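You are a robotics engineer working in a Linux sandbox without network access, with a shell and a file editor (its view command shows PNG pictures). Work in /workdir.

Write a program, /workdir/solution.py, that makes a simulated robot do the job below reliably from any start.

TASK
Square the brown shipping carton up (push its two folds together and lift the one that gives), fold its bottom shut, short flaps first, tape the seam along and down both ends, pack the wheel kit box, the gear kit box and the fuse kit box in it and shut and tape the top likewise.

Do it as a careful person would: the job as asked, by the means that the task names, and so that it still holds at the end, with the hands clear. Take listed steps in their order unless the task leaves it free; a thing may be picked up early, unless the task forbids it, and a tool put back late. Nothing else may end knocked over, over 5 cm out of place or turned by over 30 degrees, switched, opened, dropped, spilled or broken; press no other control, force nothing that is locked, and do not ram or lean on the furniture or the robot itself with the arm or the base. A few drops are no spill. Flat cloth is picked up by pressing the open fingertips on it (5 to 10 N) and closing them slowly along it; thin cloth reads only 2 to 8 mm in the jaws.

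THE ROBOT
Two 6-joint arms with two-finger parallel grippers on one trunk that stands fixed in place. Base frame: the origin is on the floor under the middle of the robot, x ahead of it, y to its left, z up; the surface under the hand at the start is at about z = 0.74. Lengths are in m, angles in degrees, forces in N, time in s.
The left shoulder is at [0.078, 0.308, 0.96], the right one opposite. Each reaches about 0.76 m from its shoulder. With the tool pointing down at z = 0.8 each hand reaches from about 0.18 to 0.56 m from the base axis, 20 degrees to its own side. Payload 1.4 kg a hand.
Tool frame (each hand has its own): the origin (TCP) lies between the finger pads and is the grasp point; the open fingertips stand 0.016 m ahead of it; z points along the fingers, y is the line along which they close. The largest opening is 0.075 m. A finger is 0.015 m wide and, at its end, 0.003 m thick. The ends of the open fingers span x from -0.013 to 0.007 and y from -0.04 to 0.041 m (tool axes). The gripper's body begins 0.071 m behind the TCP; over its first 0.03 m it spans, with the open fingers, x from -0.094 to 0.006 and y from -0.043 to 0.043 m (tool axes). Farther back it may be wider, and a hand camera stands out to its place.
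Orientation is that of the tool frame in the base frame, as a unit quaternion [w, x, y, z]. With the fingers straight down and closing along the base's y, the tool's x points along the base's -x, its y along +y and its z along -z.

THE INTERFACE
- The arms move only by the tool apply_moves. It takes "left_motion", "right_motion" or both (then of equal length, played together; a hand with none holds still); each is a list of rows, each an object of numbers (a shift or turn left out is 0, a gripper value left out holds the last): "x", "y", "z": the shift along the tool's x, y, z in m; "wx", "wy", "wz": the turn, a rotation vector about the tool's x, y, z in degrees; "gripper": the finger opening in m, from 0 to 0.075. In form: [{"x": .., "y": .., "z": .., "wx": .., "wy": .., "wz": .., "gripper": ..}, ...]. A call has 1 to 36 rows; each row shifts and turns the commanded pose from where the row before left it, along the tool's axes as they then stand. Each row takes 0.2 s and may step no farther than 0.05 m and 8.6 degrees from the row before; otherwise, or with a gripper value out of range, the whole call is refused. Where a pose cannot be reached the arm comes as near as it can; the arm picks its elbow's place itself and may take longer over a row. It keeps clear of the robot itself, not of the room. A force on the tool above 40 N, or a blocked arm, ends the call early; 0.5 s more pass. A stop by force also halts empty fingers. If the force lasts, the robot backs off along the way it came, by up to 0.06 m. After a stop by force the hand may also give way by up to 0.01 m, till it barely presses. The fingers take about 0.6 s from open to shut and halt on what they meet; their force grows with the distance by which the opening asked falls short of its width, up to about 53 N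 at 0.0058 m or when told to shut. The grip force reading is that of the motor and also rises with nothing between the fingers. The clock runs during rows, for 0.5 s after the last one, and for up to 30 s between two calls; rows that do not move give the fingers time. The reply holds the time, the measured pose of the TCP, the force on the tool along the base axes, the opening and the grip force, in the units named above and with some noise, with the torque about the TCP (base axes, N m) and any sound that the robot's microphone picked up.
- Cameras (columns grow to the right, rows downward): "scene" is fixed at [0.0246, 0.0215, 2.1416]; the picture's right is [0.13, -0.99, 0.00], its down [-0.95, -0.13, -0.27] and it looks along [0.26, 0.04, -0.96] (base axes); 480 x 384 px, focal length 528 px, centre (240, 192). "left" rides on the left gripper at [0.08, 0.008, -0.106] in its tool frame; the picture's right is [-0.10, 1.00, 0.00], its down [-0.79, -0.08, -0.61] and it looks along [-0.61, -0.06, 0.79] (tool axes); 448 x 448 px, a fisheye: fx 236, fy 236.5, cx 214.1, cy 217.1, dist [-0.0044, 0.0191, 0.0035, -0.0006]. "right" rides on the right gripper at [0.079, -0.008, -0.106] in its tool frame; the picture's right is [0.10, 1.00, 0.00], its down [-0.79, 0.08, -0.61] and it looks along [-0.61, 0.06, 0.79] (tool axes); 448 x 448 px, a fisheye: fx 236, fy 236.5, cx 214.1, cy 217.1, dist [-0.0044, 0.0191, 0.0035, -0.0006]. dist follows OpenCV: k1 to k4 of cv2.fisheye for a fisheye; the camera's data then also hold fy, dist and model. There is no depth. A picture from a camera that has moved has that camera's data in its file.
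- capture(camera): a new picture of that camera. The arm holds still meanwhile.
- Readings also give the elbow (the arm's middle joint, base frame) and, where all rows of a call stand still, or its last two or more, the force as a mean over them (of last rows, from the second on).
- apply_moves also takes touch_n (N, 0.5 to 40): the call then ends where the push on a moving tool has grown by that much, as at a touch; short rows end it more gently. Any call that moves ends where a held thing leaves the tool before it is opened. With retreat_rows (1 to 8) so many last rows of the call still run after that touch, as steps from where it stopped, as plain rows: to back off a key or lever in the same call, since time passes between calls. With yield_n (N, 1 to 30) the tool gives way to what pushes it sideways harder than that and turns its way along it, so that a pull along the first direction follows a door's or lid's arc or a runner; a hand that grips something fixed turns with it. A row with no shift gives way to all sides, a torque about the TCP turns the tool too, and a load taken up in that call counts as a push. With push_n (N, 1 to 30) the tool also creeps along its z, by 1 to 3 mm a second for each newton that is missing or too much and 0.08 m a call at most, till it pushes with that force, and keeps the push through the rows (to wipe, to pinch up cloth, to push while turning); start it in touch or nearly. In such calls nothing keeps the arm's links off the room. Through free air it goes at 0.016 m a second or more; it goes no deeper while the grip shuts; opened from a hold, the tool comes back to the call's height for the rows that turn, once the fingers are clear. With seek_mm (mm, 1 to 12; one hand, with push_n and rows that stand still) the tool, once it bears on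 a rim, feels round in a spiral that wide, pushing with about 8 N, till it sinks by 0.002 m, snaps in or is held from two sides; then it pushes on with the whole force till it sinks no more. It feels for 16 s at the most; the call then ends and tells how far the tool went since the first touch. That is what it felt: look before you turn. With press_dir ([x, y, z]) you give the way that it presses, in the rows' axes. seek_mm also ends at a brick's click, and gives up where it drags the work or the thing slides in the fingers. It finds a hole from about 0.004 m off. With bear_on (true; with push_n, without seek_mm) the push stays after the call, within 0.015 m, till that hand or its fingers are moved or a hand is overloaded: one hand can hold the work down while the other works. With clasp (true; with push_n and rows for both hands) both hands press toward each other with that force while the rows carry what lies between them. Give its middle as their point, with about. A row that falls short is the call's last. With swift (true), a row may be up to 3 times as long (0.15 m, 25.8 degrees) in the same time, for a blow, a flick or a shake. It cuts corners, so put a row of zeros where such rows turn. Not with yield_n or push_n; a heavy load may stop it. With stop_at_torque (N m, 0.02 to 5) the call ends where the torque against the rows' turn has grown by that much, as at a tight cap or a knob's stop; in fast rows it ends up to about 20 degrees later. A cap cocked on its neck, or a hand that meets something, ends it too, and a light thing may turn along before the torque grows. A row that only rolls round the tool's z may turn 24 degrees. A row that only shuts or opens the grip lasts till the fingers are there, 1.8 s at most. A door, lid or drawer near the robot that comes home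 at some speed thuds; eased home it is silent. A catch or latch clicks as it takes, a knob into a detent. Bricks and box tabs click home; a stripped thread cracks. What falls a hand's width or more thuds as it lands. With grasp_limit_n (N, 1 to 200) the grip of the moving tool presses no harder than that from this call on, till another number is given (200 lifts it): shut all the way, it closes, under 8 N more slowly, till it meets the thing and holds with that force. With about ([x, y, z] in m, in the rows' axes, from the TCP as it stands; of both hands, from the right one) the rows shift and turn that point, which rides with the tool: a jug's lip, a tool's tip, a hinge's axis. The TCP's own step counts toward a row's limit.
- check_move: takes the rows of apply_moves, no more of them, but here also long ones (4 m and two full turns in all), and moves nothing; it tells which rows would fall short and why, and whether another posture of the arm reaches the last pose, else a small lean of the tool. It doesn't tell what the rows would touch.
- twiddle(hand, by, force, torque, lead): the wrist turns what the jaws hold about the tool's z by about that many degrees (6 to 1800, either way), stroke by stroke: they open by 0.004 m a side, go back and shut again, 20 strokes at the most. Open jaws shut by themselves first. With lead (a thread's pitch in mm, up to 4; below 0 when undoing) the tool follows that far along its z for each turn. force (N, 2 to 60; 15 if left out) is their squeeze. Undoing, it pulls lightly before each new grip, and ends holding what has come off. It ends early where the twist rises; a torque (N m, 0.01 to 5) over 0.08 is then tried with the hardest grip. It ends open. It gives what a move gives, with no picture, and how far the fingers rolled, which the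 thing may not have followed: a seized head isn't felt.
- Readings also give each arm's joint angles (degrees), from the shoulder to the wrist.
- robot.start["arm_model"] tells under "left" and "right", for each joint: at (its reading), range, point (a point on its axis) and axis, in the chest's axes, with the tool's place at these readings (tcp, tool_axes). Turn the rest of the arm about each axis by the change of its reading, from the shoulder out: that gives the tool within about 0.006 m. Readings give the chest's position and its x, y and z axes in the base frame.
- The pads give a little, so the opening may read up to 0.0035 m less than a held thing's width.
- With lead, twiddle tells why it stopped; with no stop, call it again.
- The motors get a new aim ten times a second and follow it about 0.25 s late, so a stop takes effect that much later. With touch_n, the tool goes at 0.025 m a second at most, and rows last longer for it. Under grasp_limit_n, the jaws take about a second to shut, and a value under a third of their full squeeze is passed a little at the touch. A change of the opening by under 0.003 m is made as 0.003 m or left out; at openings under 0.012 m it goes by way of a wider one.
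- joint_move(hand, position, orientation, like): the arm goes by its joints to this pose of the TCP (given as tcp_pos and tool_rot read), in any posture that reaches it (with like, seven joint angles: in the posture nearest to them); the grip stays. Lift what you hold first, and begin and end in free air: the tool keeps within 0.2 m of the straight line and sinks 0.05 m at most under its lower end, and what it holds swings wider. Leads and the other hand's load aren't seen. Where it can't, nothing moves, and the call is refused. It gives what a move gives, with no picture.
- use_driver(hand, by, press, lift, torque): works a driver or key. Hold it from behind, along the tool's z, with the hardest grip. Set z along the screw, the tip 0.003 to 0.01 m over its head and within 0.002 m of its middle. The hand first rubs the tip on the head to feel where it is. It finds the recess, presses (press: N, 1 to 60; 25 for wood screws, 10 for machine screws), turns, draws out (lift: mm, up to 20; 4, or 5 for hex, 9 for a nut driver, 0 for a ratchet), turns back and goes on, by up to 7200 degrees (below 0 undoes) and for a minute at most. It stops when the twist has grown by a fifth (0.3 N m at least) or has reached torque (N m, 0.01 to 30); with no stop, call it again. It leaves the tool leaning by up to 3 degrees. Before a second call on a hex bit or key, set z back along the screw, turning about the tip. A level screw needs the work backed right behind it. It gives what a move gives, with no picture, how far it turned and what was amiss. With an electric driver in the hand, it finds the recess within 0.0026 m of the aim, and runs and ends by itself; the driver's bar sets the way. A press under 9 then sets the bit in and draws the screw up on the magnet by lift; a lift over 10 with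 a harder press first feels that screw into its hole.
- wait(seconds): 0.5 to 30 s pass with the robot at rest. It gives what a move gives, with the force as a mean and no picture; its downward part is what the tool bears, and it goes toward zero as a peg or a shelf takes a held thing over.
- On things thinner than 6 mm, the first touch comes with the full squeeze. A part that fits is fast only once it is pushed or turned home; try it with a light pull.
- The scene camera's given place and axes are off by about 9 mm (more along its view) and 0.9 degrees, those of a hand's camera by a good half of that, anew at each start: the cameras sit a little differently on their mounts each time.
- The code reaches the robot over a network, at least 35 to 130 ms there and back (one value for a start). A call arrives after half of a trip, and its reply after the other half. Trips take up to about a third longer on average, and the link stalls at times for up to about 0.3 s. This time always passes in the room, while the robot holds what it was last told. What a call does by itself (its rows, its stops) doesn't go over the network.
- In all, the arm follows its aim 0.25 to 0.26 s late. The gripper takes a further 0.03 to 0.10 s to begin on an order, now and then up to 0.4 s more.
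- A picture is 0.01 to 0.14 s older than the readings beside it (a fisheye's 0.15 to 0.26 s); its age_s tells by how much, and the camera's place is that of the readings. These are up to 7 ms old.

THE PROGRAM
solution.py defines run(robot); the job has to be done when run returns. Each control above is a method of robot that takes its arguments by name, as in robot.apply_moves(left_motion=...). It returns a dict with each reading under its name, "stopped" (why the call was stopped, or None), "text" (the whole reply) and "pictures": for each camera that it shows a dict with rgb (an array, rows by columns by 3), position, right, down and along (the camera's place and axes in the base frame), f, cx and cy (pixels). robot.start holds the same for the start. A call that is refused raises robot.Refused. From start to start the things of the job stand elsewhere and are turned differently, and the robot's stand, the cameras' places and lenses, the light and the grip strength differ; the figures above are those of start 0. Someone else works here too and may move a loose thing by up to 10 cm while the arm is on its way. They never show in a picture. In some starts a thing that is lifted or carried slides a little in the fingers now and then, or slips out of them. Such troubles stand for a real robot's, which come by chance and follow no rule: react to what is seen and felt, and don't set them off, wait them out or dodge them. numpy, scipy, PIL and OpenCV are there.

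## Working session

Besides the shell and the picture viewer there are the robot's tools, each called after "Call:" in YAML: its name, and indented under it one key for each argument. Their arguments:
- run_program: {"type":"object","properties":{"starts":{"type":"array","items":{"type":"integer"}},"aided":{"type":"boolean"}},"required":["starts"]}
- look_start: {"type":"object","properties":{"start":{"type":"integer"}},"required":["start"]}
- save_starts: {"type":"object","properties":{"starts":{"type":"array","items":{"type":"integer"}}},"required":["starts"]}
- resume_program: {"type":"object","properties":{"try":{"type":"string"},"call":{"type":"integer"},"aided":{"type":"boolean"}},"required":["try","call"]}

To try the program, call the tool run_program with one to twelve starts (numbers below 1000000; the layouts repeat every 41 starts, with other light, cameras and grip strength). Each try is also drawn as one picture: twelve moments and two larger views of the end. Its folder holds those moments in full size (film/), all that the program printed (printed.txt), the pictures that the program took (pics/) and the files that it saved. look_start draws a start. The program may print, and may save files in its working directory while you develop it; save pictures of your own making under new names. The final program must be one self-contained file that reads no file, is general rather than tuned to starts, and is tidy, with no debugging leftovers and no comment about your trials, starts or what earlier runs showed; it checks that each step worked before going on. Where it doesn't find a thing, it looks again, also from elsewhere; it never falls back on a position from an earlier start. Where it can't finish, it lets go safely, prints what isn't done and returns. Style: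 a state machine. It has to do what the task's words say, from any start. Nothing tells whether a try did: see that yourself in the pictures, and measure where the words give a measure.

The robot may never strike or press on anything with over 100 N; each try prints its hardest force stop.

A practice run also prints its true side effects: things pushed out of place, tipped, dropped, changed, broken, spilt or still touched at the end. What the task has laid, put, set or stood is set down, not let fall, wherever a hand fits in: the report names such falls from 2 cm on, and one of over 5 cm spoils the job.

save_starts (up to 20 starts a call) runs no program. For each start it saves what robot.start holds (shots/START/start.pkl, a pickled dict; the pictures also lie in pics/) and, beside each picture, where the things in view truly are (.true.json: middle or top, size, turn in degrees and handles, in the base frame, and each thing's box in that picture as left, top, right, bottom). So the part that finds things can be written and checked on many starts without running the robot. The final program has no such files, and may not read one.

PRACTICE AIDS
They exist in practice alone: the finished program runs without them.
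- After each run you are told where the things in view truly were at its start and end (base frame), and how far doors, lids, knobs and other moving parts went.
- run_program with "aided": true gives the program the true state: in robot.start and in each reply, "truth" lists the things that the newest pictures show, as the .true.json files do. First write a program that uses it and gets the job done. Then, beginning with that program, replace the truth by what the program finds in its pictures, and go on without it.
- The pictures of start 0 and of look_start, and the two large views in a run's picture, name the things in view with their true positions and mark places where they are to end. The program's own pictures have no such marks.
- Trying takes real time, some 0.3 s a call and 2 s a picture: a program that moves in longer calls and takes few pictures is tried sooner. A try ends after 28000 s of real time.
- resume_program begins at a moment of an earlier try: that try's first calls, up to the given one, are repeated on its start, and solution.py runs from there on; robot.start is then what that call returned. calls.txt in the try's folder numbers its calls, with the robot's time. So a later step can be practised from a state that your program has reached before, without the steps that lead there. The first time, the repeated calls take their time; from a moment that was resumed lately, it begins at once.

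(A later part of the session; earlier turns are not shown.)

```bash
cd /workdir && cat src/c_calib.py src/d_things.py
```

```text
# ---------------------------------------------------------------- pictures

WAYS, VIEW_ROWS = 12, 290


class View:
    """A hand camera's picture, the joint angles that it was taken at, and the camera's pose."""

    def __init__(self, picture, hand, q):
        self.rgb, self.hand, self.q, self.pose = picture['rgb'], hand, q, None
        self.focal, self.centre = np.array([picture['f'], picture['fy']]), np.array([picture['cx'], picture['cy']])
        self.lens = np.r_[picture['dist'][::-1], 1]

    def rays(self, pixels):
        """Directions in the camera's own axes."""
        v = (np.asarray(pixels, float) - self.centre) / self.focal
        radius, angles = np.linalg.norm(v, axis=-1, keepdims=True) + 1e-9, np.linspace(0, 1.5, 400)
        angle = np.interp(radius, angles * np.polyval(self.lens, angles ** 2), angles)
        return np.concatenate([v / radius * np.sin(angle), np.cos(angle)], -1)

    def project(self, points):
        """The rows and the columns at which the points appear."""
        x, y, z = np.moveaxis(self.pose.local(points).astype(np.float32), -1, 0)
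        off = np.sqrt(x * x + y * y) + 1e-9
        angle = np.minimum(np.arctan2(off, z), 1.5)
        scale = angle * np.polyval(self.lens.astype(np.float32), angle * angle) / off
        return np.array([self.centre[1] + self.focal[1] * scale * y, self.centre[0] + self.focal[0] * scale * x])

    def clear(self):
        """Mask of the pixels that show neither the gripper nor the lens's rim."""
        mask = np.zeros(self.rgb.shape[:2], np.uint8)
        cv2.circle(mask, tuple(map(int, self.centre)), 245, 1, -1)
        gripper = [(142, 178), (166, 178), (170, 290), (262, 290), (262, 178), (290, 178), (378, 290), (335, 448),
                   (85, 448), (50, 290)]
        return cv2.fillPoly(mask, [np.array(gripper)], 0)

    def features(self):
        grey = cv2.createCLAHE(2.0, (6, 6)).apply(cv2.cvtColor(self.rgb, cv2.COLOR_RGB2GRAY))
        spots, marks = cv2.SIFT_create(1500, contrastThreshold=0.02).detectAndCompute(grey, self.clear)
        return self.rays([spot.pt for spot in spots]), np.sqrt(marks / marks.sum(1, keepdims=True))

    def edges(self):
        """For each direction and pixel, how much more a step or line runs that way than by chance: sharp, blurred."""
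        light = np.log(self.rgb[:VIEW_ROWS].astype(np.float32) + 12)
        image = light @ np.array([[1 / 3, 1, 0], [1 / 3, -1, 1], [1 / 3, 0, -1]], np.float32)
        y, x = np.mgrid[-8:9, -8:9]
        maps = []
        for way in np.arange(WAYS) * 180 / WAYS:
            along, across = x * cos(way) + y * sin(way), y * cos(way) - x * sin(way)
            bell = np.exp(-along ** 2 / 24 - across ** 2 / 2)
            kernels = bell * across, bell * (across ** 2 - np.average(across ** 2, weights=bell))
            maps.append(np.sqrt(sum(cv2.filter2D(image, -1, 2 * k / np.abs(k).sum()) ** 2 for k in kernels).sum(2)))
        maps = np.array(maps) / (0.04 + 1.3 * cv2.GaussianBlur(np.max(maps, 0), (0, 0), 3))
        maps = (maps - 0.35) * self.clear[:VIEW_ROWS]
        return maps, np.array([cv2.GaussianBlur(layer, (0, 0), 2) for layer in maps])

    def shows(self, points):
        return ndimage.map_coordinates(self.clear[:VIEW_ROWS], self.project(points), order=0) > 0

    def crossing(self, points, directions):
        """For edges through the points: their pixels, the number of the way that they run, and their normals."""
        at = self.project(points)
        angle = np.arctan2(*(self.project(points + 1e-3 * directions) - at))
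        return at, np.round(angle * WAYS / np.pi) % WAYS, np.array([np.cos(angle), -np.sin(angle)])

    def sample(self, way, at, rough=False):
        return ndimage.map_coordinates(self.edges[rough], np.broadcast_arrays(way, *at), order=0 if rough else 1)

    def support(self, points, directions, shifts=0.0, rough=False):
        """How well the picture bears out edges that run through the (slightly shifted) points in the directions."""
        return self.sample(self.crossing(*np.broadcast_arrays(points, directions))[1], self.project(points + shifts), rough)

    def colours(self, points):
        at = self.project(points)
        return np.stack([ndimage.map_coordinates(self.rgb[..., k], at, float, 1) for k in range(3)], -1)


def camera_pose(hand, q, mount, errors):
    """The camera's pose, given the errors of the joints' zeros (6), of its mount's turn (3) and of its place (3)."""
    return forward(hand, q + errors[:6]) @ Pose(mount.p + errors[9:], mount.R @ turned(errors[6:9]))


def matches(views):
    """Spots of the room that two views share: the views' numbers and the ray in each."""
    found, out = [view.features() for view in views], []
    for i, j in itertools.combinations(range(len(views)), 2):
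        likeness = found[i][1] @ found[j][1].T
        best = likeness.argmax(1)
        second, first = np.partition(likeness, -2, axis=1)[:, -2:].T
        good = (likeness.argmax(0)[best] == np.arange(len(best))) & (1 - first < 0.6 * (1 - second))
        out.append((np.full(good.sum(), i), np.full(good.sum(), j), found[i][0][good], found[j][0][best[good]]))
    return [np.concatenate(column) for column in zip(*out)]


def calibrate(views, mounts):
    """The errors of both arms (see camera_pose) with which all views agree best, and the share of spots that agree."""
    i, j, a, b = matches(views)
    n, rows = len(views), np.arange(len(i))
    spread = np.r_[np.tile([1.0, 0.6, 0.6, 1.5, 1.5, 2.5] + [0.4] * 3 + [0.004] * 3, 2),
                   np.tile([0.2] * 3 + [0.0007] * 3, n)]
    x = np.zeros(len(spread))
    for scale in np.geomspace(0.08, 0.002, 12).tolist() + [0.002] * 4:
        R, p, chain = np.zeros((n, 3, 3)), np.zeros((n, 3)), np.c_[np.zeros((6 * n, 24)), np.eye(6 * n)]
        for k, view in enumerate(views):
            first = 12 * HANDS.index(view.hand)
            errors, slack = x[first:first + 12], x[24 + 6 * k:30 + 6 * k]
            pose = camera_pose(view.hand, view.q, mounts[view.hand], errors)
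            R[k], p[k] = turned(slack[:3]) @ pose.R, pose.p + slack[3:]
            for m, step in enumerate(1e-3 * np.eye(12)):
                other = camera_pose(view.hand, view.q, mounts[view.hand], errors + step)
                chain[6 * k:6 * k + 6, first + m] = 1e3 * np.r_[rotvec(other.R @ pose.R.T), other.p - pose.p]
        u, v, base = np.einsum('nij,nj->ni', R[i], a), np.einsum('nij,nj->ni', R[j], b), p[j] - p[i]
        normal = np.cross(u, v)
        size = np.sqrt((np.cross(base, u) ** 2 + np.cross(base, v) ** 2).sum(1))
        miss = (base * normal).sum(1) / size
        shift = normal / size[:, None] - base * (miss / (base ** 2).sum(1))[:, None]
        slope = np.zeros((len(i), n, 6))
        slope[rows, i] = np.c_[np.radians(np.cross(u, np.cross(v, base))) / size[:, None], -shift]
        slope[rows, j] = np.c_[np.radians(np.cross(v, np.cross(base, u))) / size[:, None], shift]
        weight = 1 / (scale * (1 + (miss / scale) ** 2))
        slope = slope.reshape(len(i), -1) * weight[:, None]
        x -= np.linalg.solve(chain.T @ (slope.T @ slope) @ chain + np.diag(spread ** -2),
                             chain.T @ (slope.T @ (miss * weight)) + x / spread ** 2)
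    return {hand: x[12 * k:12 * k + 12] for k, hand in enumerate(HANDS)}, np.mean(np.abs(miss) < 0.004)


# ---------------------------------------------------------------- the things

TABLE = 0.736  # its height as the calibrated arms measure it


def ring(corners):
    return np.stack([corners, np.roll(corners, -1, 0)], 1)


def rectangle(length, width, z):
    return np.array([(a * length / 2, b * width / 2, z) for a, b in ((1, 1), (1, -1), (-1, -1), (-1, 1))])


def circle(x, y, z, radius):
    return ring(np.array([(x, y, z) + radius * heading(a) for a in range(0, 360, 15)]))


def dotted(lines, spacing):
    """Points along the lines, and the lines' directions there."""
    counts = np.maximum(np.round(np.linalg.norm(lines[:, 1] - lines[:, 0], axis=1) / spacing).astype(int), 1)
    share = np.concatenate([(np.arange(n) + 0.5) / n for n in counts])[:, None]
    start, end = np.repeat(lines, counts, 0).transpose(1, 0, 2)
    return start + share * (end - start), unit(end - start)


def hidden(points, eye, panels):
    """Which of the points lie behind one of the panels (four corners each) as seen from the eye."""
    corner, a, b = panels[:, 0], panels[:, 1] - panels[:, 0], panels[:, 3] - panels[:, 0]
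    axes = np.linalg.inv(np.stack([a, b, unit(np.cross(a, b))], -1))
    near, far = np.einsum('mij,mj->mi', axes, eye - corner), np.einsum('mij,nmj->nmi', axes, points[:, None] - corner)
    crossed = (near[:, 2] * far[..., 2] < 0) & (np.abs(far[..., 2]) > 0.002)
    hit = near + (far - near) * (near[:, 2] / (near[:, 2] - far[..., 2] + 1e-12))[..., None]
    return (crossed & (np.abs(hit[..., :2] - 0.5) < 0.5).all(-1)).any(1)


def peaks(scores, apart, count):
    tops = np.argwhere(scores == ndimage.maximum_filter(scores, apart))
    return tops[np.argsort(-scores[tuple(tops.T)])[:count]]


class Thing:
    """Something with a pose, edges (lines) that pictures show and faces (panels) that hide them, in its own axes.

    screens are other things' faces that may hide it.
    support tells how well the last pictures bore it out in all, and fit for each spot; it is seen from a fit of `sure` on.
    """
    spacing, period, sure, screens = 0.006, 360, 0.22, np.zeros((0, 4, 3))

    def __init__(self, pose):
        self.pose, self.support, self.fit = pose, 0.0, 0.0

    def but(self, **changes):
        other = copy.copy(self)
        vars(other).update(changes)
        return other

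    def moved(self, by, turn=0.0):
        return self.but(pose=Pose(self.pose.p + by, rot(Z, turn) @ self.pose.R))

    @property
    def yaw(self):
        return azimuth(self.pose.R[:, 0])

    def panels(self):
        return np.zeros((0, 4, 3))

    def unhidden(self, points, view):
        return ~hidden(points, view.pose.p, np.vstack([self.pose.at(self.panels()), self.screens]))

    def seen(self, view):
        """The points of its edges that face the camera, and their directions."""
        points, directions = dotted(self.pose.at(self.lines()), self.spacing)
        free = self.unhidden(points, view)
        return points[free], directions[free]

    def evidence(self, views, rough=False):
        """The support that the pictures give its edges, and how much of them they show; no spot counts twice."""
        total = np.zeros(2)
        for view in views:
            points, directions = self.seen(view)
            at, way, _ = view.crossing(points, directions)
            weight = view.shows(points) / np.exp(-cdist(at.T, at.T, 'sqeuclidean') / 18).sum(1)
            total += weight @ view.sample(way, at, rough), weight.sum()
        return total

    def rated(self, views):
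        support, shown = self.evidence(views)
        support *= self.likeness(views)
        return self.but(support=support, fit=support / max(shown, 20))

    def likeness(self, views):
        return 1.0

    def nearby(self, views, step, shifts, turn, turns, rough=True, count=1):
        """Itself at the best peaks in a grid of places and turns around where it is."""
        offsets, angles = np.arange(-shifts, shifts + 1) * step, np.arange(-turns, turns + 1) * turn
        grid = np.stack(np.meshgrid(offsets, offsets, 0, indexing='ij'), -1)
        scores = np.zeros((len(angles), len(offsets), len(offsets)))
        for view in views:
            points, directions = self.seen(view)
            for layer, R in zip(scores, (rot(Z, angle) for angle in angles)):
                layer += view.support(self.pose.p + (points - self.pose.p) @ R.T, directions @ R.T, grid, rough).sum(-1)
        return [self.moved(grid[i, j, 0], angles[k]) for k, i, j in peaks(scores, 5, count)]

    def snapped(self, views, reach, swing):
        """Itself, moved on the table to where its edges lie on those of the pictures."""
        turn = math.degrees(0.004 / np.linalg.norm(self.lines()[..., :2], axis=-1).max())
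        [thing] = self.nearby(views, 0.004, round(reach / 0.004), turn, round(swing / turn))
        [thing] = thing.nearby(views, 0.0015, 3, turn / 3, 3, False)
        return thing.nearby(views, 0.0005, 2, turn / 9, 2, False)[0].rated(views)

    def candidates(self, views, count):
        """The places on the table that its level edges fit best."""
        cell = 0.004
        cells = np.stack(np.meshgrid(np.arange(0.15, 0.8, cell), np.arange(-0.85, 0.45, cell), [0], indexing='ij'), -1)
        cells = cells[:, :, 0]
        ways = np.array([heading(way * 180 / WAYS) for way in range(WAYS)])[:, None]

        @functools.cache
        def plan(z):
            total, count = np.zeros((WAYS,) + cells.shape[:2], np.float32), 1
            for view in views:
                shown = view.shows(cells + z * Z) & (np.linalg.norm(cells + z * Z - view.pose.p, axis=-1) < 0.55)
                total[:, shown] += view.support(cells[shown] + z * Z, ways, rough=True)
                count = count + shown
            return np.pad(total / count, [(0, 0), (64, 64), (64, 64)]).astype(np.float32)

        points, directions = dotted(self.pose.at(self.outline()), 1.5 * self.spacing)
        angles = np.arange(0, self.period, math.degrees(0.006 / np.linalg.norm((points - self.pose.p)[:, :2], axis=1).max()))
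        scores = np.zeros((len(angles),) + cells.shape[:2], np.float32)
        for score, angle in zip(scores, angles):
            spots = 64 + np.round((points - self.pose.p) @ rot(Z, angle).T / cell).astype(int)
            for (i, j, _), z, direction in zip(spots, np.round(points[:, 2] / 0.003) * 0.003, directions):
                way = round((azimuth(direction) + angle) * WAYS / 180) % WAYS
                score += plan(z)[way, i:i + score.shape[0], j:j + score.shape[1]]
        return [self.moved((cells[i, j] - self.pose.p) * [1, 1, 0], angles[k]) for k, i, j in peaks(scores, 7, count)]

    def outline(self):
        return self.lines()

    def found(self, views):
        return best(thing.snapped(views, 0.004, 3) for thing in self.candidates(views, 5))

    def refined(self, views):
        return self.snapped(views, 0.024, 10)

    def checked(self, views):
        return self.snapped(views, 0.008, 4)

    def near(self, other, distance, turn):
        return (np.linalg.norm((self.pose.p - other.pose.p)[:2]) < distance
                and abs(wrap(self.yaw - other.yaw, self.period)) < turn)


def best(things):
    return max(things, key=lambda thing: thing.support)


class Kit(Thing):
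    """A small box with a white label on its top; its pose is that of its foot, its seat its place in the row on the mat."""
    spacing, period, squeeze, weight, rise, CENTRE = 0.005, 180, 22, 1.0, 0.15, (0, 0, 0)

    def __init__(self, name, size, hue, seat):
        super().__init__(Pose([0, 0, TABLE + 0.008], np.eye(3)))
        self.name, self.size, self.width, self.hue, self.seat = name, size, size[1], hue, seat * X

    def outline(self):
        length, width, height = self.size
        return np.vstack([ring(rectangle(length - rim, width - rim, height)) for rim in (0, 0.009)])

    def lines(self):
        top, foot = rectangle(*self.size), rectangle(*self.size[:2], 0)
        return np.vstack([self.outline(), ring(foot), np.stack([foot, top], 1)])

    def panels(self):
        top, foot = ring(rectangle(*self.size)), ring(rectangle(*self.size[:2], 0))
        return np.vstack([np.hstack([top, foot[:, ::-1]]), top[None, :, 0]])

    def headed(self, yaw):
        """The same box, with that of its ends in front which is nearer to this direction."""
        return self.moved(0, 180) if abs(wrap(self.yaw - yaw)) > 90 else self

    def checked(self, views):
        """From close by, a small error in height shows as one in size, so the height is let vary for the fit."""
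        fits = (self.moved(rise * Z).snapped(views, 0.008, 4) for rise in np.arange(-0.015, 0.004, 0.003))
        seen = max(fits, key=lambda kit: kit.fit)
        return seen.moved((self.pose.p - seen.pose.p) * Z)

    def likeness(self, views):
        """Grows with the share of its top's rim that has its colour, in the light that its white label shows."""
        length, width, height = self.size
        rim, label = (dotted(self.pose.at(ring(rectangle(length - inset, width - inset, height))), self.spacing)[0]
                      for inset in (0.004, 0.02))
        tints = [np.zeros((1, 3))]
        for view in views:
            colours, whites = (view.colours(spots[view.shows(spots) & self.unhidden(spots, view)]) for spots in (rim, label))
            if len(whites):
                tints.append(colours / (np.percentile(whites, 85, 0) + 1))
        hue, saturation, _ = cv2.cvtColor(np.vstack(tints)[None].astype(np.float32), cv2.COLOR_RGB2HSV)[0].T
        return 0.2 + np.mean((np.abs(wrap(hue - self.hue)) < 30) & (saturation > 0.25))


class Gun(Thing):
    """The tape gun on its side: x runs from the handle to the nose, and the origin is at the handle's height."""
    ROLL, ROLLER, GRIP, CENTRE = (0.037, 0.01, 0.02), (0.14, -0.0505, -0.002), (-0.05, -0.017, 0), (0.015, 0, 0)
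    name, sure, width, squeeze, weight, rise = 'tape gun', 0.28, 0.023, 200, 4.3, 0.075

    def __init__(self):
        super().__init__(Pose([0, 0, TABLE + 0.029], np.eye(3)))

    def lines(self):
        handle = ring(rectangle(0.129, 0.02, 0.012)) + (-0.0875, -0.017, 0)
        return np.vstack([handle] + [circle(*self.ROLL, radius) for radius in (0.054, 0.037)])


class Carton(Thing):
    """A tube of four walls with a flap at either end of each: x runs along it, z to its bottom end.

    spread is the angle between the front and the left wall (90 when square); flaps[end][wall] are the flaps' angles
    inward, for the ends (bottom, top) and the walls (left, back, right, front); tapes is the number of taped ends.
    """
    name, spacing = 'carton', 0.008
    LENGTH, WIDTH, FLAP, CARD = 0.22, 0.15, 0.075, 0.003
    HINGE = (0.047, 0.051, 0.047, 0.051)
    LEEWAY, WEIGHTS = np.array([15, 15, 4, 6, 4, 12, 12, 12, 12]), np.array([3, 3, 8, 3, 5, 2, 2, 2, 2])

    def __init__(self):
        super().__init__(Pose([0, 0, TABLE + 0.0065], np.column_stack([Y, -Z, -X])))
        self.spread, self.flaps, self.tapes = 2.0, np.zeros((2, 4)), 0

    def base(self, wall):
        """The middle of a wall, the direction along it and its outward normal, in the carton's axes."""
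        across, along = self.WIDTH / 2 * heading(self.spread), self.LENGTH / 2 * X
        corners = [along + across, along - across, -along - across, -along + across]
        a, b = corners[wall], corners[(wall + 1) % 4]
        normal = np.cross(Z, unit(b - a))
        return (a + b) / 2 + self.CARD / 2 * normal, (b - a) / 2, normal

    def wall(self, wall):
        middle, half, _ = self.base(wall)
        rise = self.HINGE[wall] * Z
        return middle + np.array([-half - rise, half - rise, half + rise, -half + rise])

    def flap(self, end, wall):
        middle, half, normal = self.base(wall)
        out, angle = (1 - 2 * end) * Z, self.flaps[end, wall]
        half, leaf = half - self.CARD * unit(half), self.FLAP * (cos(angle) * out - sin(angle) * normal)
        return middle + self.HINGE[wall] * out + np.array([-half, half, half + leaf, -half + leaf])

    def panels(self):
        return np.array([self.wall(w) for w in range(4)] + [self.flap(e, w) for e in range(2) for w in range(4)])

    def lines(self):
        if self.spread < 10:
            return self.outline()
        panels = self.panels()
        long = panels[5:5 + 4 * self.tapes:2]
        return np.vstack([panels[:4, 1:3], 0.3 * long[:, :2] + 0.7 * long[:, :1:-1]] + [ring(flap) for flap in panels[4:]])

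    def outline(self):
        """Of the flat carton: the upper layer."""
        return np.vstack([self.wall(0)[None, 1:3]] + [ring(self.flap(e, w)) for e in range(2) for w in range(2)])

    @property
    def site(self):
        """Level axes at its centre, with y along it to the robot's left."""
        return Pose(self.pose.p, rot(Z, wrap(self.yaw - 90, 180)))

    @property
    def foot(self):
        """The same axes on the table, under the middle of the front wall."""
        return Pose(self.pose.at(self.base(3)[0]) * [1, 1, 0] + TABLE * Z, self.site.R)

    @property
    def turns(self):
        """Quarter turns from lying on the front wall: 1 is bottom up, 3 upright."""
        return round(math.atan2(self.pose.R[2, 2], -self.pose.R[2, 1]) / (math.pi / 2)) % 4

    def upper(self, side):
        """The index of the upper flap on that side (a direction in the axes of its site)."""
        return self.turns // 2, int(np.argmax([self.pose.R @ self.base(w)[2] @ self.site.R @ side for w in range(4)]))

    def bends(self, *sides):
        return [self.flaps[self.upper(side)] for side in sides]

    def folded(self, angle, *indices):
        flaps = self.flaps.copy()
        for index in indices:
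            flaps[index] = angle
        return self.but(flaps=flaps)

    def sealed(self, ends):
        return self.folded(90, slice(ends)).but(tapes=ends)

    def opened(self, spread):
        """Itself at another spread, with the front wall where it is."""
        other = self.but(spread=spread)
        return other.moved(self.pose.R @ (self.base(3)[0] - other.base(3)[0]))

    def placed(self, place, yaw):
        return self.moved(np.r_[np.asarray(place)[:2] - self.pose.p[:2], 0], wrap(yaw - self.yaw, 180))

    def tipped(self, degrees):
        """Itself, turned about its length so that the side toward the robot rises."""
        return self.but(pose=Pose(self.pose.p, rot(self.site.R[:, 1], degrees) @ self.pose.R)).rested()

    def rested(self):
        """Itself, lifted or lowered to touch the table."""
        return self.moved((TABLE + self.CARD / 2 - self.pose.at(self.panels())[..., 2].min()) * Z)

    def varied(self, change):
        """Itself, changed in place (three values, mm), direction, spread and upper flaps (degrees)."""
        other = self.moved(change[:3] / 1000, change[3])
        if self.spread < 10:
            return other
        flaps = self.flaps.copy()
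        flaps[self.turns // 2] += change[5:] * (self.turns % 2)
        other = other.but(spread=np.clip(self.spread + change[4], 12, 135), flaps=flaps)
        return other.moved((other.rested().pose.p - self.rested().pose.p) * Z)

    def change_from(self, other):
        return np.r_[1000 * (self.pose.p - other.pose.p)[:2], 1000 * (self.pose.p - self.rested().pose.p)[2],
                     wrap(self.yaw - other.yaw), self.spread - other.spread, (self.flaps - other.flaps)[self.turns // 2]]

    def likelihood(self, views, expected, rough=False):
        return self.evidence(views, rough)[0] - self.WEIGHTS @ np.log1p((self.change_from(expected) / self.LEEWAY) ** 2)

    def drawn_in(self, views, expected, width):
        """One step toward the edges that the pictures show within `width` pixels of its own."""
        points, directions = dotted(self.pose.at(self.lines()), self.spacing)
        others = [dotted(other.pose.at(other.lines()), self.spacing)[0] for other in map(self.varied, 0.1 * np.eye(9))]
        offsets, change = np.linspace(-width, width, 4 * width + 1)[:, None], self.change_from(expected)
        pull = 10 * self.WEIGHTS / (self.LEEWAY ** 2 + change ** 2)
        normal, target = np.diag(pull + 0.02), -pull * change
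        for view in views:
            free = self.unhidden(points, view) & view.shows(points)
            at, way, across = view.crossing(points[free], directions[free])
            support = view.sample(way, at[:, None] + offsets * across[:, None])
            odds = np.exp(6 * support - 2 * (offsets / width) ** 2)
            miss, weight = (odds * offsets).sum(0) / odds.sum(0), np.maximum((odds * support).sum(0) / odds.sum(0), 0)
            slope = np.array([10 * ((view.project(other[free]) - at) * across).sum(0) for other in others])
            normal, target = normal + (slope * weight) @ slope.T, target + (slope * weight) @ miss
        return self.varied(np.linalg.solve(normal, target))

    def fitted(self, views, expected):
        carton = self
        for width in (6, 4, 3):
            carton = carton.drawn_in(views, expected, width)
        for wall in range(4 if self.turns % 2 else 0):
            bent = [carton.folded(angle, (self.turns // 2, wall)) for angle in range(-6, 105, 6)]
            carton = max([carton] + bent, key=lambda c: c.likelihood(views, expected))
        for width in (3, 2, 2):
            carton = carton.drawn_in(views, expected, width)
        return carton.rated(views)

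    def refined(self, views, swing=15):
        guesses = self.nearby(views, 0.008, 14, 3, swing // 3, count=6)
        for change in (-12, 12) if self.spread > 10 else ():
            guesses += self.varied(change * np.eye(9)[4]).nearby(views, 0.008, 4, 3, 4, count=2)
        guesses.sort(key=lambda guess: -guess.likelihood(views, self, True))
        return max((guess.fitted(views, self) for guess in [self] + guesses[:3]), key=lambda guess: guess.likelihood(views, self))

    def holds(self, kit):
        return (np.abs(self.site.local(kit.pose.p)[:2]) < (self.WIDTH / 2, self.LENGTH / 2)).all()

    def tape_contrast(self, views):
        """By how much the seam's two halves and the two end walls below it differ in tint from the card beside them."""
        stretches = [((0, side * y, 0.054) for y in (0.03, 0.06, 0.09)) for side in (1, -1)]
        stretches += [((0, side * 0.112, z) for z in (0.025, 0.032, 0.039)) for side in (1, -1)]
        contrasts = []
        for stretch, normal in zip(stretches, (Z, Z, Y, -Y)):
            points = self.site.at(np.array(list(stretch))[:, None] + np.outer((-0.012, 0.012, -0.05, 0.05), X))
            facing = [view for view in views if unit(view.pose.p - points[1, 0]) @ self.site.R @ normal > 0.3]
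            tints = [np.diff(np.log(view.colours(points) + 12)) for view in facing if view.shows(points).all()]
            contrasts.append(max((np.linalg.norm(t[:, :2] - t[:, 2:], axis=-1).mean() for t in tints), default=np.nan))
        return np.array(contrasts)


def kits():
    return [Kit('wheel kit box', (0.09, 0.055, 0.034), 215, 0), Kit('gear kit box', (0.095, 0.052, 0.04), 20, 0.09),
            Kit('fuse kit box', (0.075, 0.045, 0.028), 125, -0.09)]
```

```bash
cd /workdir && cat src/e_skills.py
```

```text
# ---------------------------------------------------------------- squaring the carton up and moving it

SHUT, OPEN = dict.fromkeys(HANDS, 0.0), dict.fromkeys(HANDS, 0.075)
TRAVEL = dict(arc=True, step=0.05, turn=8)
SETTLE = 4  # rows at rest before a picture, which is older than the readings
PARK = {'left': Pose((0.3, 0.42, 1.03), down(0, 20)), 'right': Pose((0.33, -0.36, 1.08), down(0, 20))}


def reachable(*keys, margin=3):
    return all(inverse(hand, goal)[1] > margin for key in keys for hand, goal in key.items())


def eased(hand, goal, about=None):
    """The goal, leant about the fingertips (or that point) toward the shoulder as far as the arm needs to reach it."""
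    about = goal.at(TIP) if about is None else about
    axis = np.cross(about - shoulder(hand), Z)
    leant = (Pose(about, rot(axis, angle)) @ goal.shifted(-about) for angle in range(0, 61, 3))
    return next((pose for pose in leant if reachable({hand: pose}, margin=5)), goal)


def easy(key):
    return {hand: eased(hand, goal) for hand, goal in key.items()}


def raised(key, by):
    return easy({hand: goal.free().shifted(by * Z) for hand, goal in key.items()})


def pointing(hand, points):
    """The most upright way for the fingers to touch all of these points, or None."""
    for pitch in range(10, 56, 5):
        R = down(azimuth(np.mean(points, 0) - shoulder(hand)), pitch)
        if reachable(*({hand: touch(point, R)} for point in points), margin=12):
            return R


def drag(rig, paths, press):
    """Press the shut fingertips on the first point of their path and draw them along it."""
    tools = {hand: pointing(hand, path) for hand, path in paths.items()}
    if any(R is None for R in tools.values()):
        raise Trouble('the fingertips cannot reach there')
    pulls = {hand: np.vstack([np.zeros(3), -0.55 * unit(np.diff(path, axis=0) + 1e-9)]) for hand, path in paths.items()}
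    keys = [{hand: touch(paths[hand][k], R, force=press * (Z + pulls[hand][k])) for hand, R in tools.items()} for k in range(5)]
    rig.move(raised(keys[0], 0.05), grip=dict.fromkeys(tools, 0.0), **TRAVEL)
    rig.move(raised(keys[0], 0.01), *keys, step=0.012, turn=3, rest=1)
    rig.move(raised(keys[-1], 0.01), raised(keys[-1], 0.06))


def slide(rig, carton, place, turn):
    """Slide the flat carton to the place and turn it."""
    way = heading(90 - turn / 2)
    arm = way * min(np.array([0.155, 0.095]) / np.maximum(np.abs(way @ carton.pose.R)[::2], 1e-6))

    def tracks(arms, turn):
        return {hand: [carton.moved(t * (place - carton.pose.p), t * turn).pose.at(arm @ carton.pose.R)
                       for t in np.linspace(0, 1, 5)] for hand, arm in arms.items()}

    place = np.r_[place[:2], carton.pose.p[2]]
    paths = tracks({'left': arm, 'right': -arm}, turn)
    if pointing('left', paths['left']) is None:
        paths, turn = tracks({'right': np.zeros(3)}, 0), 0
    drag(rig, paths, 6)
    return carton.moved(place - carton.pose.p, turn)


def ridge(angle):
    """Where the fold that gives is, from the carton's foot, at that spread."""
    return np.array([0, -Carton.LENGTH / 2 - Carton.WIDTH * cos(angle), Carton.WIDTH * sin(angle)])


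def block(lean, force, gap=0.0):
    """The left fingertips on the table, beside the fold that stays down. They chatter if they slide tip first, so
    they wait there for the right hand to bring the carton up to them."""
    return touch((0, Carton.LENGTH / 2 + 0.005 + gap, 0), down(0, 15, -lean), force=(0, force, 5.5))


def prise(rig, carton, push):
    """Push the two folds together and lift the right one. If they come no nearer, the carton is laid down again."""
    def hands(angle, force, gap=0.0):
        tip = ridge(angle) - (0, 0.005 + gap, np.interp(angle, [0, 8, 90], [0, 0.003, 0.02]))
        tool = down(0, 15, np.interp(angle, [8, 45, 100], [-3, 5, 20]))
        back = max(force - (np.interp(force, [10, 20], [10, 3]) if angle == 0 else 3), 0)
        return carton.foot.key(left=block(35 + max(angle - 30, 0) / 5, back, max(gap - 0.022, 0)),
                               right=touch(tip, tool, force=(0, -force, 3 if angle == 0 else -1.5)))

    def span():
        return np.linalg.norm(rig.pose('left').at(TIP) - rig.pose('right').at(TIP))

    carton = carton.moved(0.01 * carton.site.R[:, 1])
    rig.move(raised(hands(0, 0, 0.022), 0.05), grip=SHUT, **TRAVEL)
    rig.move(raised(hands(0, 0, 0.022), 0.006), hands(0, 0, 0.022), *(hands(0, force) for force in range(3, 18)), step=0.01)
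    flat = span()
    rig.move(*(hands(0, force) for force in range(18, push + 1)), hands(8, push), hands(16, 0.8 * push), step=0.005)
    rig.move(hands(26, 10), hands(40, 6), hands(55, 3.5), step=0.012)
    if span() < flat - 0.025:
        carton = carton.opened(45)
        rig.move(*(hands(angle, 3.5) for angle in (70, 85, 100)), step=0.012)
        rig.move(*(hands(angle, 0) for angle in (85, 70, 55, 40)), hands(30, 0, 0.03), step=0.02)
    else:
        rig.move(*(hands(angle, 3) for angle in (40, 25, 5)), hands(5, 0, 0.03), step=0.02)
    rig.move(raised(hands(60, 0, 0.085), 0.04))
    return carton


def square(rig, carton, most, hold):
    """Straddle the upper right fold and bend the walls past square, since they spring back."""
    def fork(angle, effort=1.0):
        lead = min(0.012, 0.025 * cos(angle) / sin(angle)) - 0.003
        tip = ridge(angle) + (0, lead, np.interp(angle, [70, 95], [-0.012, -0.02]))
        goal = touch(tip, down(0, 15, 25), (0, -0.03, 0.016),
                     -effort * np.interp(angle, [45, 70, 100, 135], [0, 2.5, 3.5, 2]) * Y)
        return goal.loaded(goal.at((0, 0.03, 0.016)), effort * np.interp(angle, [85, 105, 135], [0, 7, 6]) * Z)

    carton = carton.moved(0.008 * carton.site.R[:, 1])
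    foot, first = carton.foot, carton.spread
    away = foot.key(left=block(48, 0), right=fork(first, 0).shifted(-0.033 * Y))
    rig.move(raised(away, 0.06), grip={'left': 0.0, 'right': 0.06}, **TRAVEL)
    rig.move(raised(away, 0.006), foot.key(left=block(48, 0), right=fork(first, 0).shifted(-0.02 * Y)),
             *(foot.key(left=block(48, 1.5), right=fork(a)) for a in np.linspace(first, 105, 7)), step=0.012)
    rig.move(foot.key(left=block(48, 0, 0.04).free().shifted(0.03 * Z)),
             foot.key(left=block(35, 0, 0.14).free().shifted(0.16 * Z)))
    rig.move(*(foot.key(right=fork(a)) for a in np.linspace(110, most, 5)), step=0.01)
    rig.wait(hold)
    rig.move(*(foot.key(right=fork(a, k)) for a, k in zip(np.linspace(most, 85, 7), np.linspace(0.7, 0, 7))), step=0.012)
    rig.move(foot.key(right=fork(85, 0).shifted((0, -0.03, 0.05))))
    return carton.opened(90)


def clasp(site, point, pitch, gap=0.0, force=0.0, lean=38):
    """The closed fingertips of both hands against the end walls, on either side of the point."""
    return site.key(**{hand: touch(point + side * (0.116 + gap) * Y, down(0, pitch, -lean * side), (-0.003, 0, 0.016),
                                   side * force * Y) for hand, side in SIDE.items()})


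def tumble(rig, carton, place):
    """Lift the carton by its end walls, off its centre, so that it swings by a quarter turn, and set it down."""
    pivot = np.array([(-0.03, 0, 0), (-0.04, 0, -0.008), (-0.032, 0, 0)][carton.turns])
    after, site = carton.tipped(90).placed(place, 90), carton.site
    top = max(carton.tipped(a).pose.p[2] + (rot(Y, a) @ pivot)[2] for a in range(0, 91, 10)) + 0.012
    end = rot(Y, 90) @ pivot

    def aloft(t, height, pitch):
        between = site.toward(after.site, t)
        return clasp(between, (pivot + t * (end - pivot)) * [1, 1, 0] + (height - between.p[2]) * Z, pitch, force=5.5)

    low = site.at(pivot)[2]
    last = next((pitch for pitch in range(-15, 24, 3) if reachable(aloft(1, top, pitch), clasp(after.site, end, pitch))), 24)
    first = min(last + 70, 62)
    rig.move(raised(clasp(site, pivot, first, 0.04), 0.1), grip=SHUT, **TRAVEL)
    rig.move(clasp(site, pivot, first, 0.02))
    rig.move(clasp(site, pivot, first), aloft(0, low, first), step=0.008)
    rig.move(*(aloft(t, low + rise * (top - low), first + roll * (last - first))
               for t, rise, roll in ((0.1, 0.4, 0.15), (0.5, 0.8, 0.45), (0.9, 1, 0.8), (1, 1, 1))), step=0.012, turn=4, rest=4)
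    rig.move(clasp(after.site, end - 0.004 * Z, last, force=5.5), clasp(after.site, end, last, 0.003), step=0.006)
    rig.move(clasp(after.site, end, last + 10, 0.025), raised(clasp(after.site, end, 20, 0.05), 0.1), step=0.015)
    return after


def shift(rig, carton, place, yaw):
    """Take the standing carton by its end walls and slide it to the place and the direction."""
    after = carton.placed(place, yaw)
    sites = [carton.site.toward(after.site, t) for t in np.linspace(0, 1, 5)]
    point, lean = (-0.035 * X, 26) if min(carton.bends(Y, -Y)) > 70 else (0 * X, 38)

    def finger(hand, site, pitch, steeper, gap=0.0, force=0.0):
        return clasp(site, point + 0.002 * steeper * Z, pitch, gap, force, lean - steeper)[hand]

    def ease(hand, way):
        return min(12, *(inverse(hand, finger(hand, site, *way, 0.02))[1] for site in sites))

    choices = [(pitch, steeper) for steeper in (0, 8, 15) for pitch in range(10, 71, 5)]
    ways = {hand: max(choices, key=functools.partial(ease, hand)) for hand in HANDS}

    def hands(site, gap=0.0, force=0.0):
        return {hand: finger(hand, site, *way, gap, force) for hand, way in ways.items()}

    rig.move(raised(hands(sites[0], 0.035), 0.13), grip=SHUT, **TRAVEL)
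    rig.move(hands(sites[0], 0.02))
    rig.move(hands(sites[0]), *(hands(site, force=6) for site in sites), hands(sites[-1], 0.02), step=0.008, turn=3)
    rig.move(raised(hands(sites[-1], 0.035), 0.13))
    return after


# ---------------------------------------------------------------- folding the flaps


def facing(side, angle):
    """The directions along and across a flap on that side, at that angle."""
    return cos(angle) * Z - sin(angle) * side, sin(angle) * Z + cos(angle) * side


def on_flap(site, hand, side, angle, radius, lean, gap=0.0, push=0.0, press=0.0, twist=0.0):
    """The shut fingertips on the outside of the flap on that side (at a radius below zero: on its wall), pushing
    across it and pressing toward its hinge. At a lean of 40 the fingers' edge stands upright."""
    along, across = facing(side, angle)
    hinge = 0.111 * side + 0.047 * Z if side[1] else 0.077 * side + (0, 0.045, 0.051)
    point, force = hinge + radius * along + (0.002 + gap) * across, push * across + press * along
    if side[0] > 0:
        return site.key(left=touch(point + 0.003 * across, rot(Y, 1.7 * lean - 25) @ down(-90, 42), force=force))
    corner = (np.interp(angle, [60, 130], [-0.008, 0.007]), 0, 0.016)
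    tools = (rot(Y, -tilt) @ down(azimuth(-side) + twist, lean) for tilt in range(4, 41, 3))
    goals = [site @ touch(point, tool, corner, force) for tool in tools]
    return {hand: next((goal for goal in goals if reachable({hand: goal}, margin=6)), goals[-1])}


def crease(rig, carton, side, hold):
    """Fold a flap down level while the other hand backs the wall opposite, and let it spring back halfway.

    The fingers' slanting edge pushes it from above, because the open tube collapses when squeezed from end to end.
    """
    hand, other = HANDS if side.sum() > 0 else HANDS[::-1]
    flap = functools.partial(on_flap, carton.site, hand, side)
    brace = functools.partial(on_flap, carton.site, other, -side, 0, -0.012, 43, twist=25 * side[0])
    rig.move(raised(flap(0, 0.056, 0, 0.025), 0.05) | raised(brace(0.03), 0.1), grip=SHUT, **TRAVEL)
    rig.move(flap(0, 0.06, 0, 0.025) | brace(0.01), step=0.02)
    angle, more = 10, 0.0
    for _ in range(14):
        push = (1 if side[1] else 1.45) * (np.interp(angle, [0, 30, 45], [2, 4.5, 6.5]) + np.clip(more, -2, 5))
        radius, lean, gap, press = (np.interp(angle, [20, 40], [0.056, 0.062]), np.interp(angle, [44, 88], [0, 20]),
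                                    0.022 * max(sin(36 - angle), 0), np.interp(angle, [25, 40], [3, 0]))
        rig.move(flap(angle, radius, lean, gap, push, press) | brace(0, max(push * cos(angle) - 2, 1)), step=0.008)
        lag = (rig.pose(hand).at(TIP) - rig.goal(hand).at(TIP)) @ carton.site.R @ facing(side, angle)[1]
        if angle == 90:
            break
        angle, more = min(angle + np.clip(11 - 900 * lag, -5, 16), 90), more + 250 * lag
    rig.wait(hold)
    rig.move(flap(50, 0.062, 20) | brace(0.01), easy(flap(15, 0.11, 30)) | raised(brace(0.03), 0.1), step=0.02)
    return carton.folded(50, carton.upper(side))


def overfold(rig, carton, hold):
    """Bend both short flaps deep into the carton, so that they spring back no farther than to level."""
    def both(*stroke):
        return on_flap(carton.site, 'left', Y, *stroke) | on_flap(carton.site, 'right', -Y, *stroke)

    rig.move(both(10, 0.11, 35), grip=SHUT, **TRAVEL)
    rig.move(both(25, 0.062, 35), both(55, 0.06, 35, 0, 1.5), both(90, 0.058, 35, 0, 4.5), both(115, 0.055, 30, 0, 5),
             both(135, 0.052, 24, 0, 5.5), both(148, 0.05, 20, 0, 6), step=0.01)
    rig.wait(hold)
    rig.move(both(125, 0.052, 27), both(90, 0.058, 35), both(45, 0.062, 35), both(10, 0.11, 35), step=0.015)
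    return carton.folded(90, carton.upper(Y), carton.upper(-Y))


def straddle(site, up, force=0.0):
    """The left fingertips over the two long flaps, one on each."""
    return site.key(left=touch((0, 0.045, 0.051 + up), down(-90, 42), (0, 0, 0.014), force * Z))


def hold_shut(rig, carton):
    rig.move(straddle(carton.site, 0.09), grip={'left': 0.07}, **TRAVEL)
    rig.move(straddle(carton.site, 0.06), straddle(carton.site, 0.03, 3), straddle(carton.site, 0.012, 10), step=0.01)
    rig.move(straddle(carton.site, 0.004, 13.5), grip={'left': 0.052}, rest=2)
    return carton.folded(90, carton.upper(X), carton.upper(-X))


# ---------------------------------------------------------------- picking up and setting down


def carried(thing, grasp, up=0.0):
    """The goal of the tool that holds the thing that far above its pose."""
    pose = thing.pose.shifted(up * Z)
    return (pose @ grasp).loaded(pose.at(thing.CENTRE), -thing.weight * Z)


def take(rig, hand, thing, grasp):
    """Look at the thing once more from just above it, and grasp it."""
    rig.move(raised({hand: thing.pose @ grasp}, thing.rise), grip={hand: 0.075}, **TRAVEL)
    rig.move(raised({hand: thing.pose @ grasp}, 0.06), rest=SETTLE)
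    thing = thing.checked([rig.view(hand)])
    if thing.fit < thing.sure:
        raise Trouble('the %s is no longer where it was' % thing.name)
    rig.move(raised({hand: thing.pose @ grasp}, 0.035), {hand: thing.pose @ grasp}, step=0.012, rest=2)
    if not -0.006 < rig.grip(hand, 0.0, thing.squeeze) - thing.width < 0.006 + 0.03 * abs(grasp.R[2, 1]):
        rig.grip(hand, 0.075)
        raise Trouble('the fingers missed the ' + thing.name)
    rig.held = hand, thing, grasp
    return thing


def grasp_seen(rig):
    """The grasp as the hand's own picture shows it, since things settle and slide in the fingers."""
    hand, thing, grasp = rig.held
    view, pose = rig.view(hand), rig.pose(hand) @ grasp.inverse()
    slips = np.mgrid[-14:15, -4:5, -22:13].reshape(3, -1).T / 1000
    support = view.support(*thing.but(pose=pose).seen(view), (slips @ pose.R.T)[:, None], rough=True).mean(1)
    if support.max() < 0.12:
        raise Trouble('the %s has slipped in the fingers' % thing.name)
    return grasp.shifted(-slips[support.argmax()])


def put(rig, thing, rise, opening=0.075):
    """Set the held thing down in that pose, let go and rise."""
    hand, _, grasp = rig.held
    rig.move({hand: carried(thing, grasp, 0.01)}, step=0.015)
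    rig.move({hand: (thing.pose @ grasp).loaded(thing.pose.p, 1.5 * Z)}, step=0.005, rest=2)
    if rig.empty():
        raise Trouble('the %s has slipped from the fingers' % thing.name)
    if rig.pose(hand).p[2] > rig.goal(hand).p[2] + 0.024:
        raise Trouble('something is in the way of the ' + thing.name)
    rig.grip(hand, opening)
    rig.held = None
    rig.move(raised({hand: thing.pose @ grasp}, 0.035), step=0.012)
    rig.move(raised({hand: thing.pose @ grasp}, rise))
    return thing


def withdraw(rig):
    """Draw the low hands back along their fingers and up."""
    for hand in HANDS:
        goal = rig.goal(hand)
        if goal.p[2] < 1.0:
            back = eased(hand, goal.free().shifted(-0.04 * goal.R[:, 2]))
            rig.move({hand: back}, raised({hand: back}, np.clip(0.98 - back.p[2], 0.01, 0.12)), step=0.015)
    rig.regain()


# ---------------------------------------------------------------- the tape gun

TAPING_GRASP = Pose(Gun.GRIP, down(180, -20))


def handy(gun, wall, margin):
    """Whether the right hand can take the gun for taping where it lies, with its wrist motor clear of the wall."""
    goal = gun.pose @ TAPING_GRASP
    points, axes, _ = links('right', inverse('right', goal)[0])
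    return (reachable({'right': goal}, {'right': goal.shifted(0.04 * Z)}, margin=margin)
            and (points[4] - 0.075 * axes[4])[1] > wall + 0.036 + 0.003 * margin)


def handy_place(gun, place, wall):
    """The gun, turned and moved toward the place no more than it takes to be handy."""
    way = np.r_[place - gun.pose.p[:2], 0]
    for share, turn in itertools.product(np.linspace(0, 1, 5), range(0, 80 - round(gun.yaw), 5)):
        if handy(gun.moved(share * way, turn), wall, 9):
            return gun.moved(share * way, turn)
    raise Trouble('the tape gun cannot be taken')


def turning_grasp(gun, after):
    grasps = [Pose(Gun.GRIP, down(0, pitch)) for pitch in range(10, 51, 5)]
    return next((g for g in grasps if reachable(*({'right': carried(at, g, 0.012)} for at in (gun, after)), margin=8)), grasps[-1])


def rolling(site, grasp, along, up, slope, out=0.0, lift=0.0):
    """The gun on the seam, with the roller at that place, the handle at that slope, and a force on the roller.

    Held out level, the hand stands a little higher and points a little higher than it reads.
    """
    R = rot(Y, 4) @ rot(X, slope) @ np.column_stack([-Y, Z, -X])
    roller = np.array([-0.008, along, up - 0.006])
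    goal = carried(Gun().but(pose=Pose(roller - R @ Gun.ROLLER, R)), grasp)
    return site.key(right=goal.loaded(roller, np.array([0, out, lift])))


def tape(rig, carton):
    """Roll the tape up the far end, along the seam and down the near end, and cut it there."""
    site, end, top = carton.site, 0.123, 0.065
    rig.heard.clear()
    rig.move(easy(rolling(site, TAPING_GRASP, -0.18, 0.15, 90)), arc=True, step=0.04, turn=6)
    roll = functools.partial(rolling, site, grasp_seen(rig))
    press = functools.partial(on_flap, site @ Pose((-0.006, 0.034, 0), np.eye(3)), 'left', X, 90)
    rig.move(roll(-end - 0.03, 0.07, 100), roll(-end - 0.025, -0.005, 100), step=0.015, rest=1)
    rig.move(roll(-end, -0.005, 100), roll(-end, -0.005, 100, -5.5), roll(-end, 0.045, 100, -5.5),
             roll(-end, 0.057, 100, -2.5), roll(-0.11, 0.066, 98), step=0.005, turn=4)
    if not rig.heard['rip']:
        raise Trouble('the tape has not taken on the end wall')
    rig.move(roll(-0.094, 0.066, 95), roll(-0.092, top, 95, -1, 6), roll(-0.08, top, 90, -1, 8), roll(-0.04, top, 76, 0, 8),
             step=0.005, turn=4)
    rig.move(straddle(site, 0.03))
    rig.move(press(-0.03, 35, 0.035), grip={'left': 0.0})
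    rig.move(press(0.012, 35, 0.015), press(0.012, 35, -0.002, 16), step=0.012)
    rig.move(roll(0, top, 55, 0, 8), roll(0.04, top, 38, 0, 8), roll(0.08, top, 28, 0, 8), step=0.008, turn=4)
    rig.move(roll(0.115, top, 25, 0, 7), roll(0.125, top, 25, 0, 3), roll(0.132, 0.06, 25), roll(0.13, 0.035, 28),
             roll(end, 0.035, 28, 6), roll(end, -0.008, 34, 6), step=0.005, turn=4)
    for slope in range(40, 65, 4):
        if not rig.heard['snap']:
            rig.move(roll(end, -0.008, slope, 5), step=0.005, turn=4)
    rig.move(roll(end + 0.035, -0.005, 45), step=0.008)
    rig.move(press(0.012, 35, 0.04))
    rig.move({'left': PARK['left']}, **TRAVEL)
    rig.move(roll(end + 0.04, 0.12, 55), roll(-0.1, 0.12, 75), easy(roll(-0.18, 0.15, 90)))


# ---------------------------------------------------------------- the kit boxes


def grasp_of(kit, along=0.0, pitch=0.0, lean=0.0):
    """The tool's pose in the kit's own axes: across its width, with the higher fingertip well below its top."""
    return touch((along, 0, max(kit.size[2] - 0.018 - 0.03 * sin(lean), 0.03 * sin(lean))), down(0, pitch, lean))


def hand_over(rig, kit, carton, place):
    """The left hand sets the kit down where the right one reaches it."""
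    kit = kit.headed(-90)
    after = kit.but(pose=Pose((*place, TABLE), rot(Z, -90)))
    beside = kit.but(pose=Pose((kit.pose.p[0], min(kit.pose.p[1], place[1] + 0.1), kit.pose.p[2]), after.pose.R))
    room = max(carton.site.local(kit.pose.p)[1] - 0.13, 0.02)
    pitches = [pitch for pitch in range(8, 57, 8) if 0.094 * cos(pitch) - 0.071 * sin(pitch) < room][:2]
    grasps = (grasp_of(kit, 0, pitch, lean) for lean in range(0, 37, 3) for pitch in pitches)
    grasp = next((g for g in grasps if reachable(*({'left': carried(at, g, 0.015)} for at in (kit, beside)))), None)
    if grasp is None:
        raise Trouble('the %s is out of reach' % kit.name)
    kit = take(rig, 'left', kit, grasp)
    rig.move(*({'left': carried(at, grasp, up)} for at, up in ((kit, 0.012), (beside, 0.012), (after, 0.02))), step=0.02)
    return put(rig, after, 0.15)


def stow(rig, kit, carton, berth):
    """The right hand sets the kit on the carton's floor."""
    across, along, tilt, off, pitch = berth
    after = kit.but(pose=carton.site @ Pose((across, along, -0.047), rot(Y, -tilt) @ rot(Z, 90)))
    grasp = grasp_of(kit, off, pitch)
    kit = take(rig, 'right', kit.headed(90), grasp)
    rig.move(*({'right': eased('right', carried(at, grasp, 0.235))} for at in (kit, after)))
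    rig.move({'right': carried(after, grasp, 0.14)}, step=0.015)
    return put(rig, after, 0.18, kit.width + 0.006)
```

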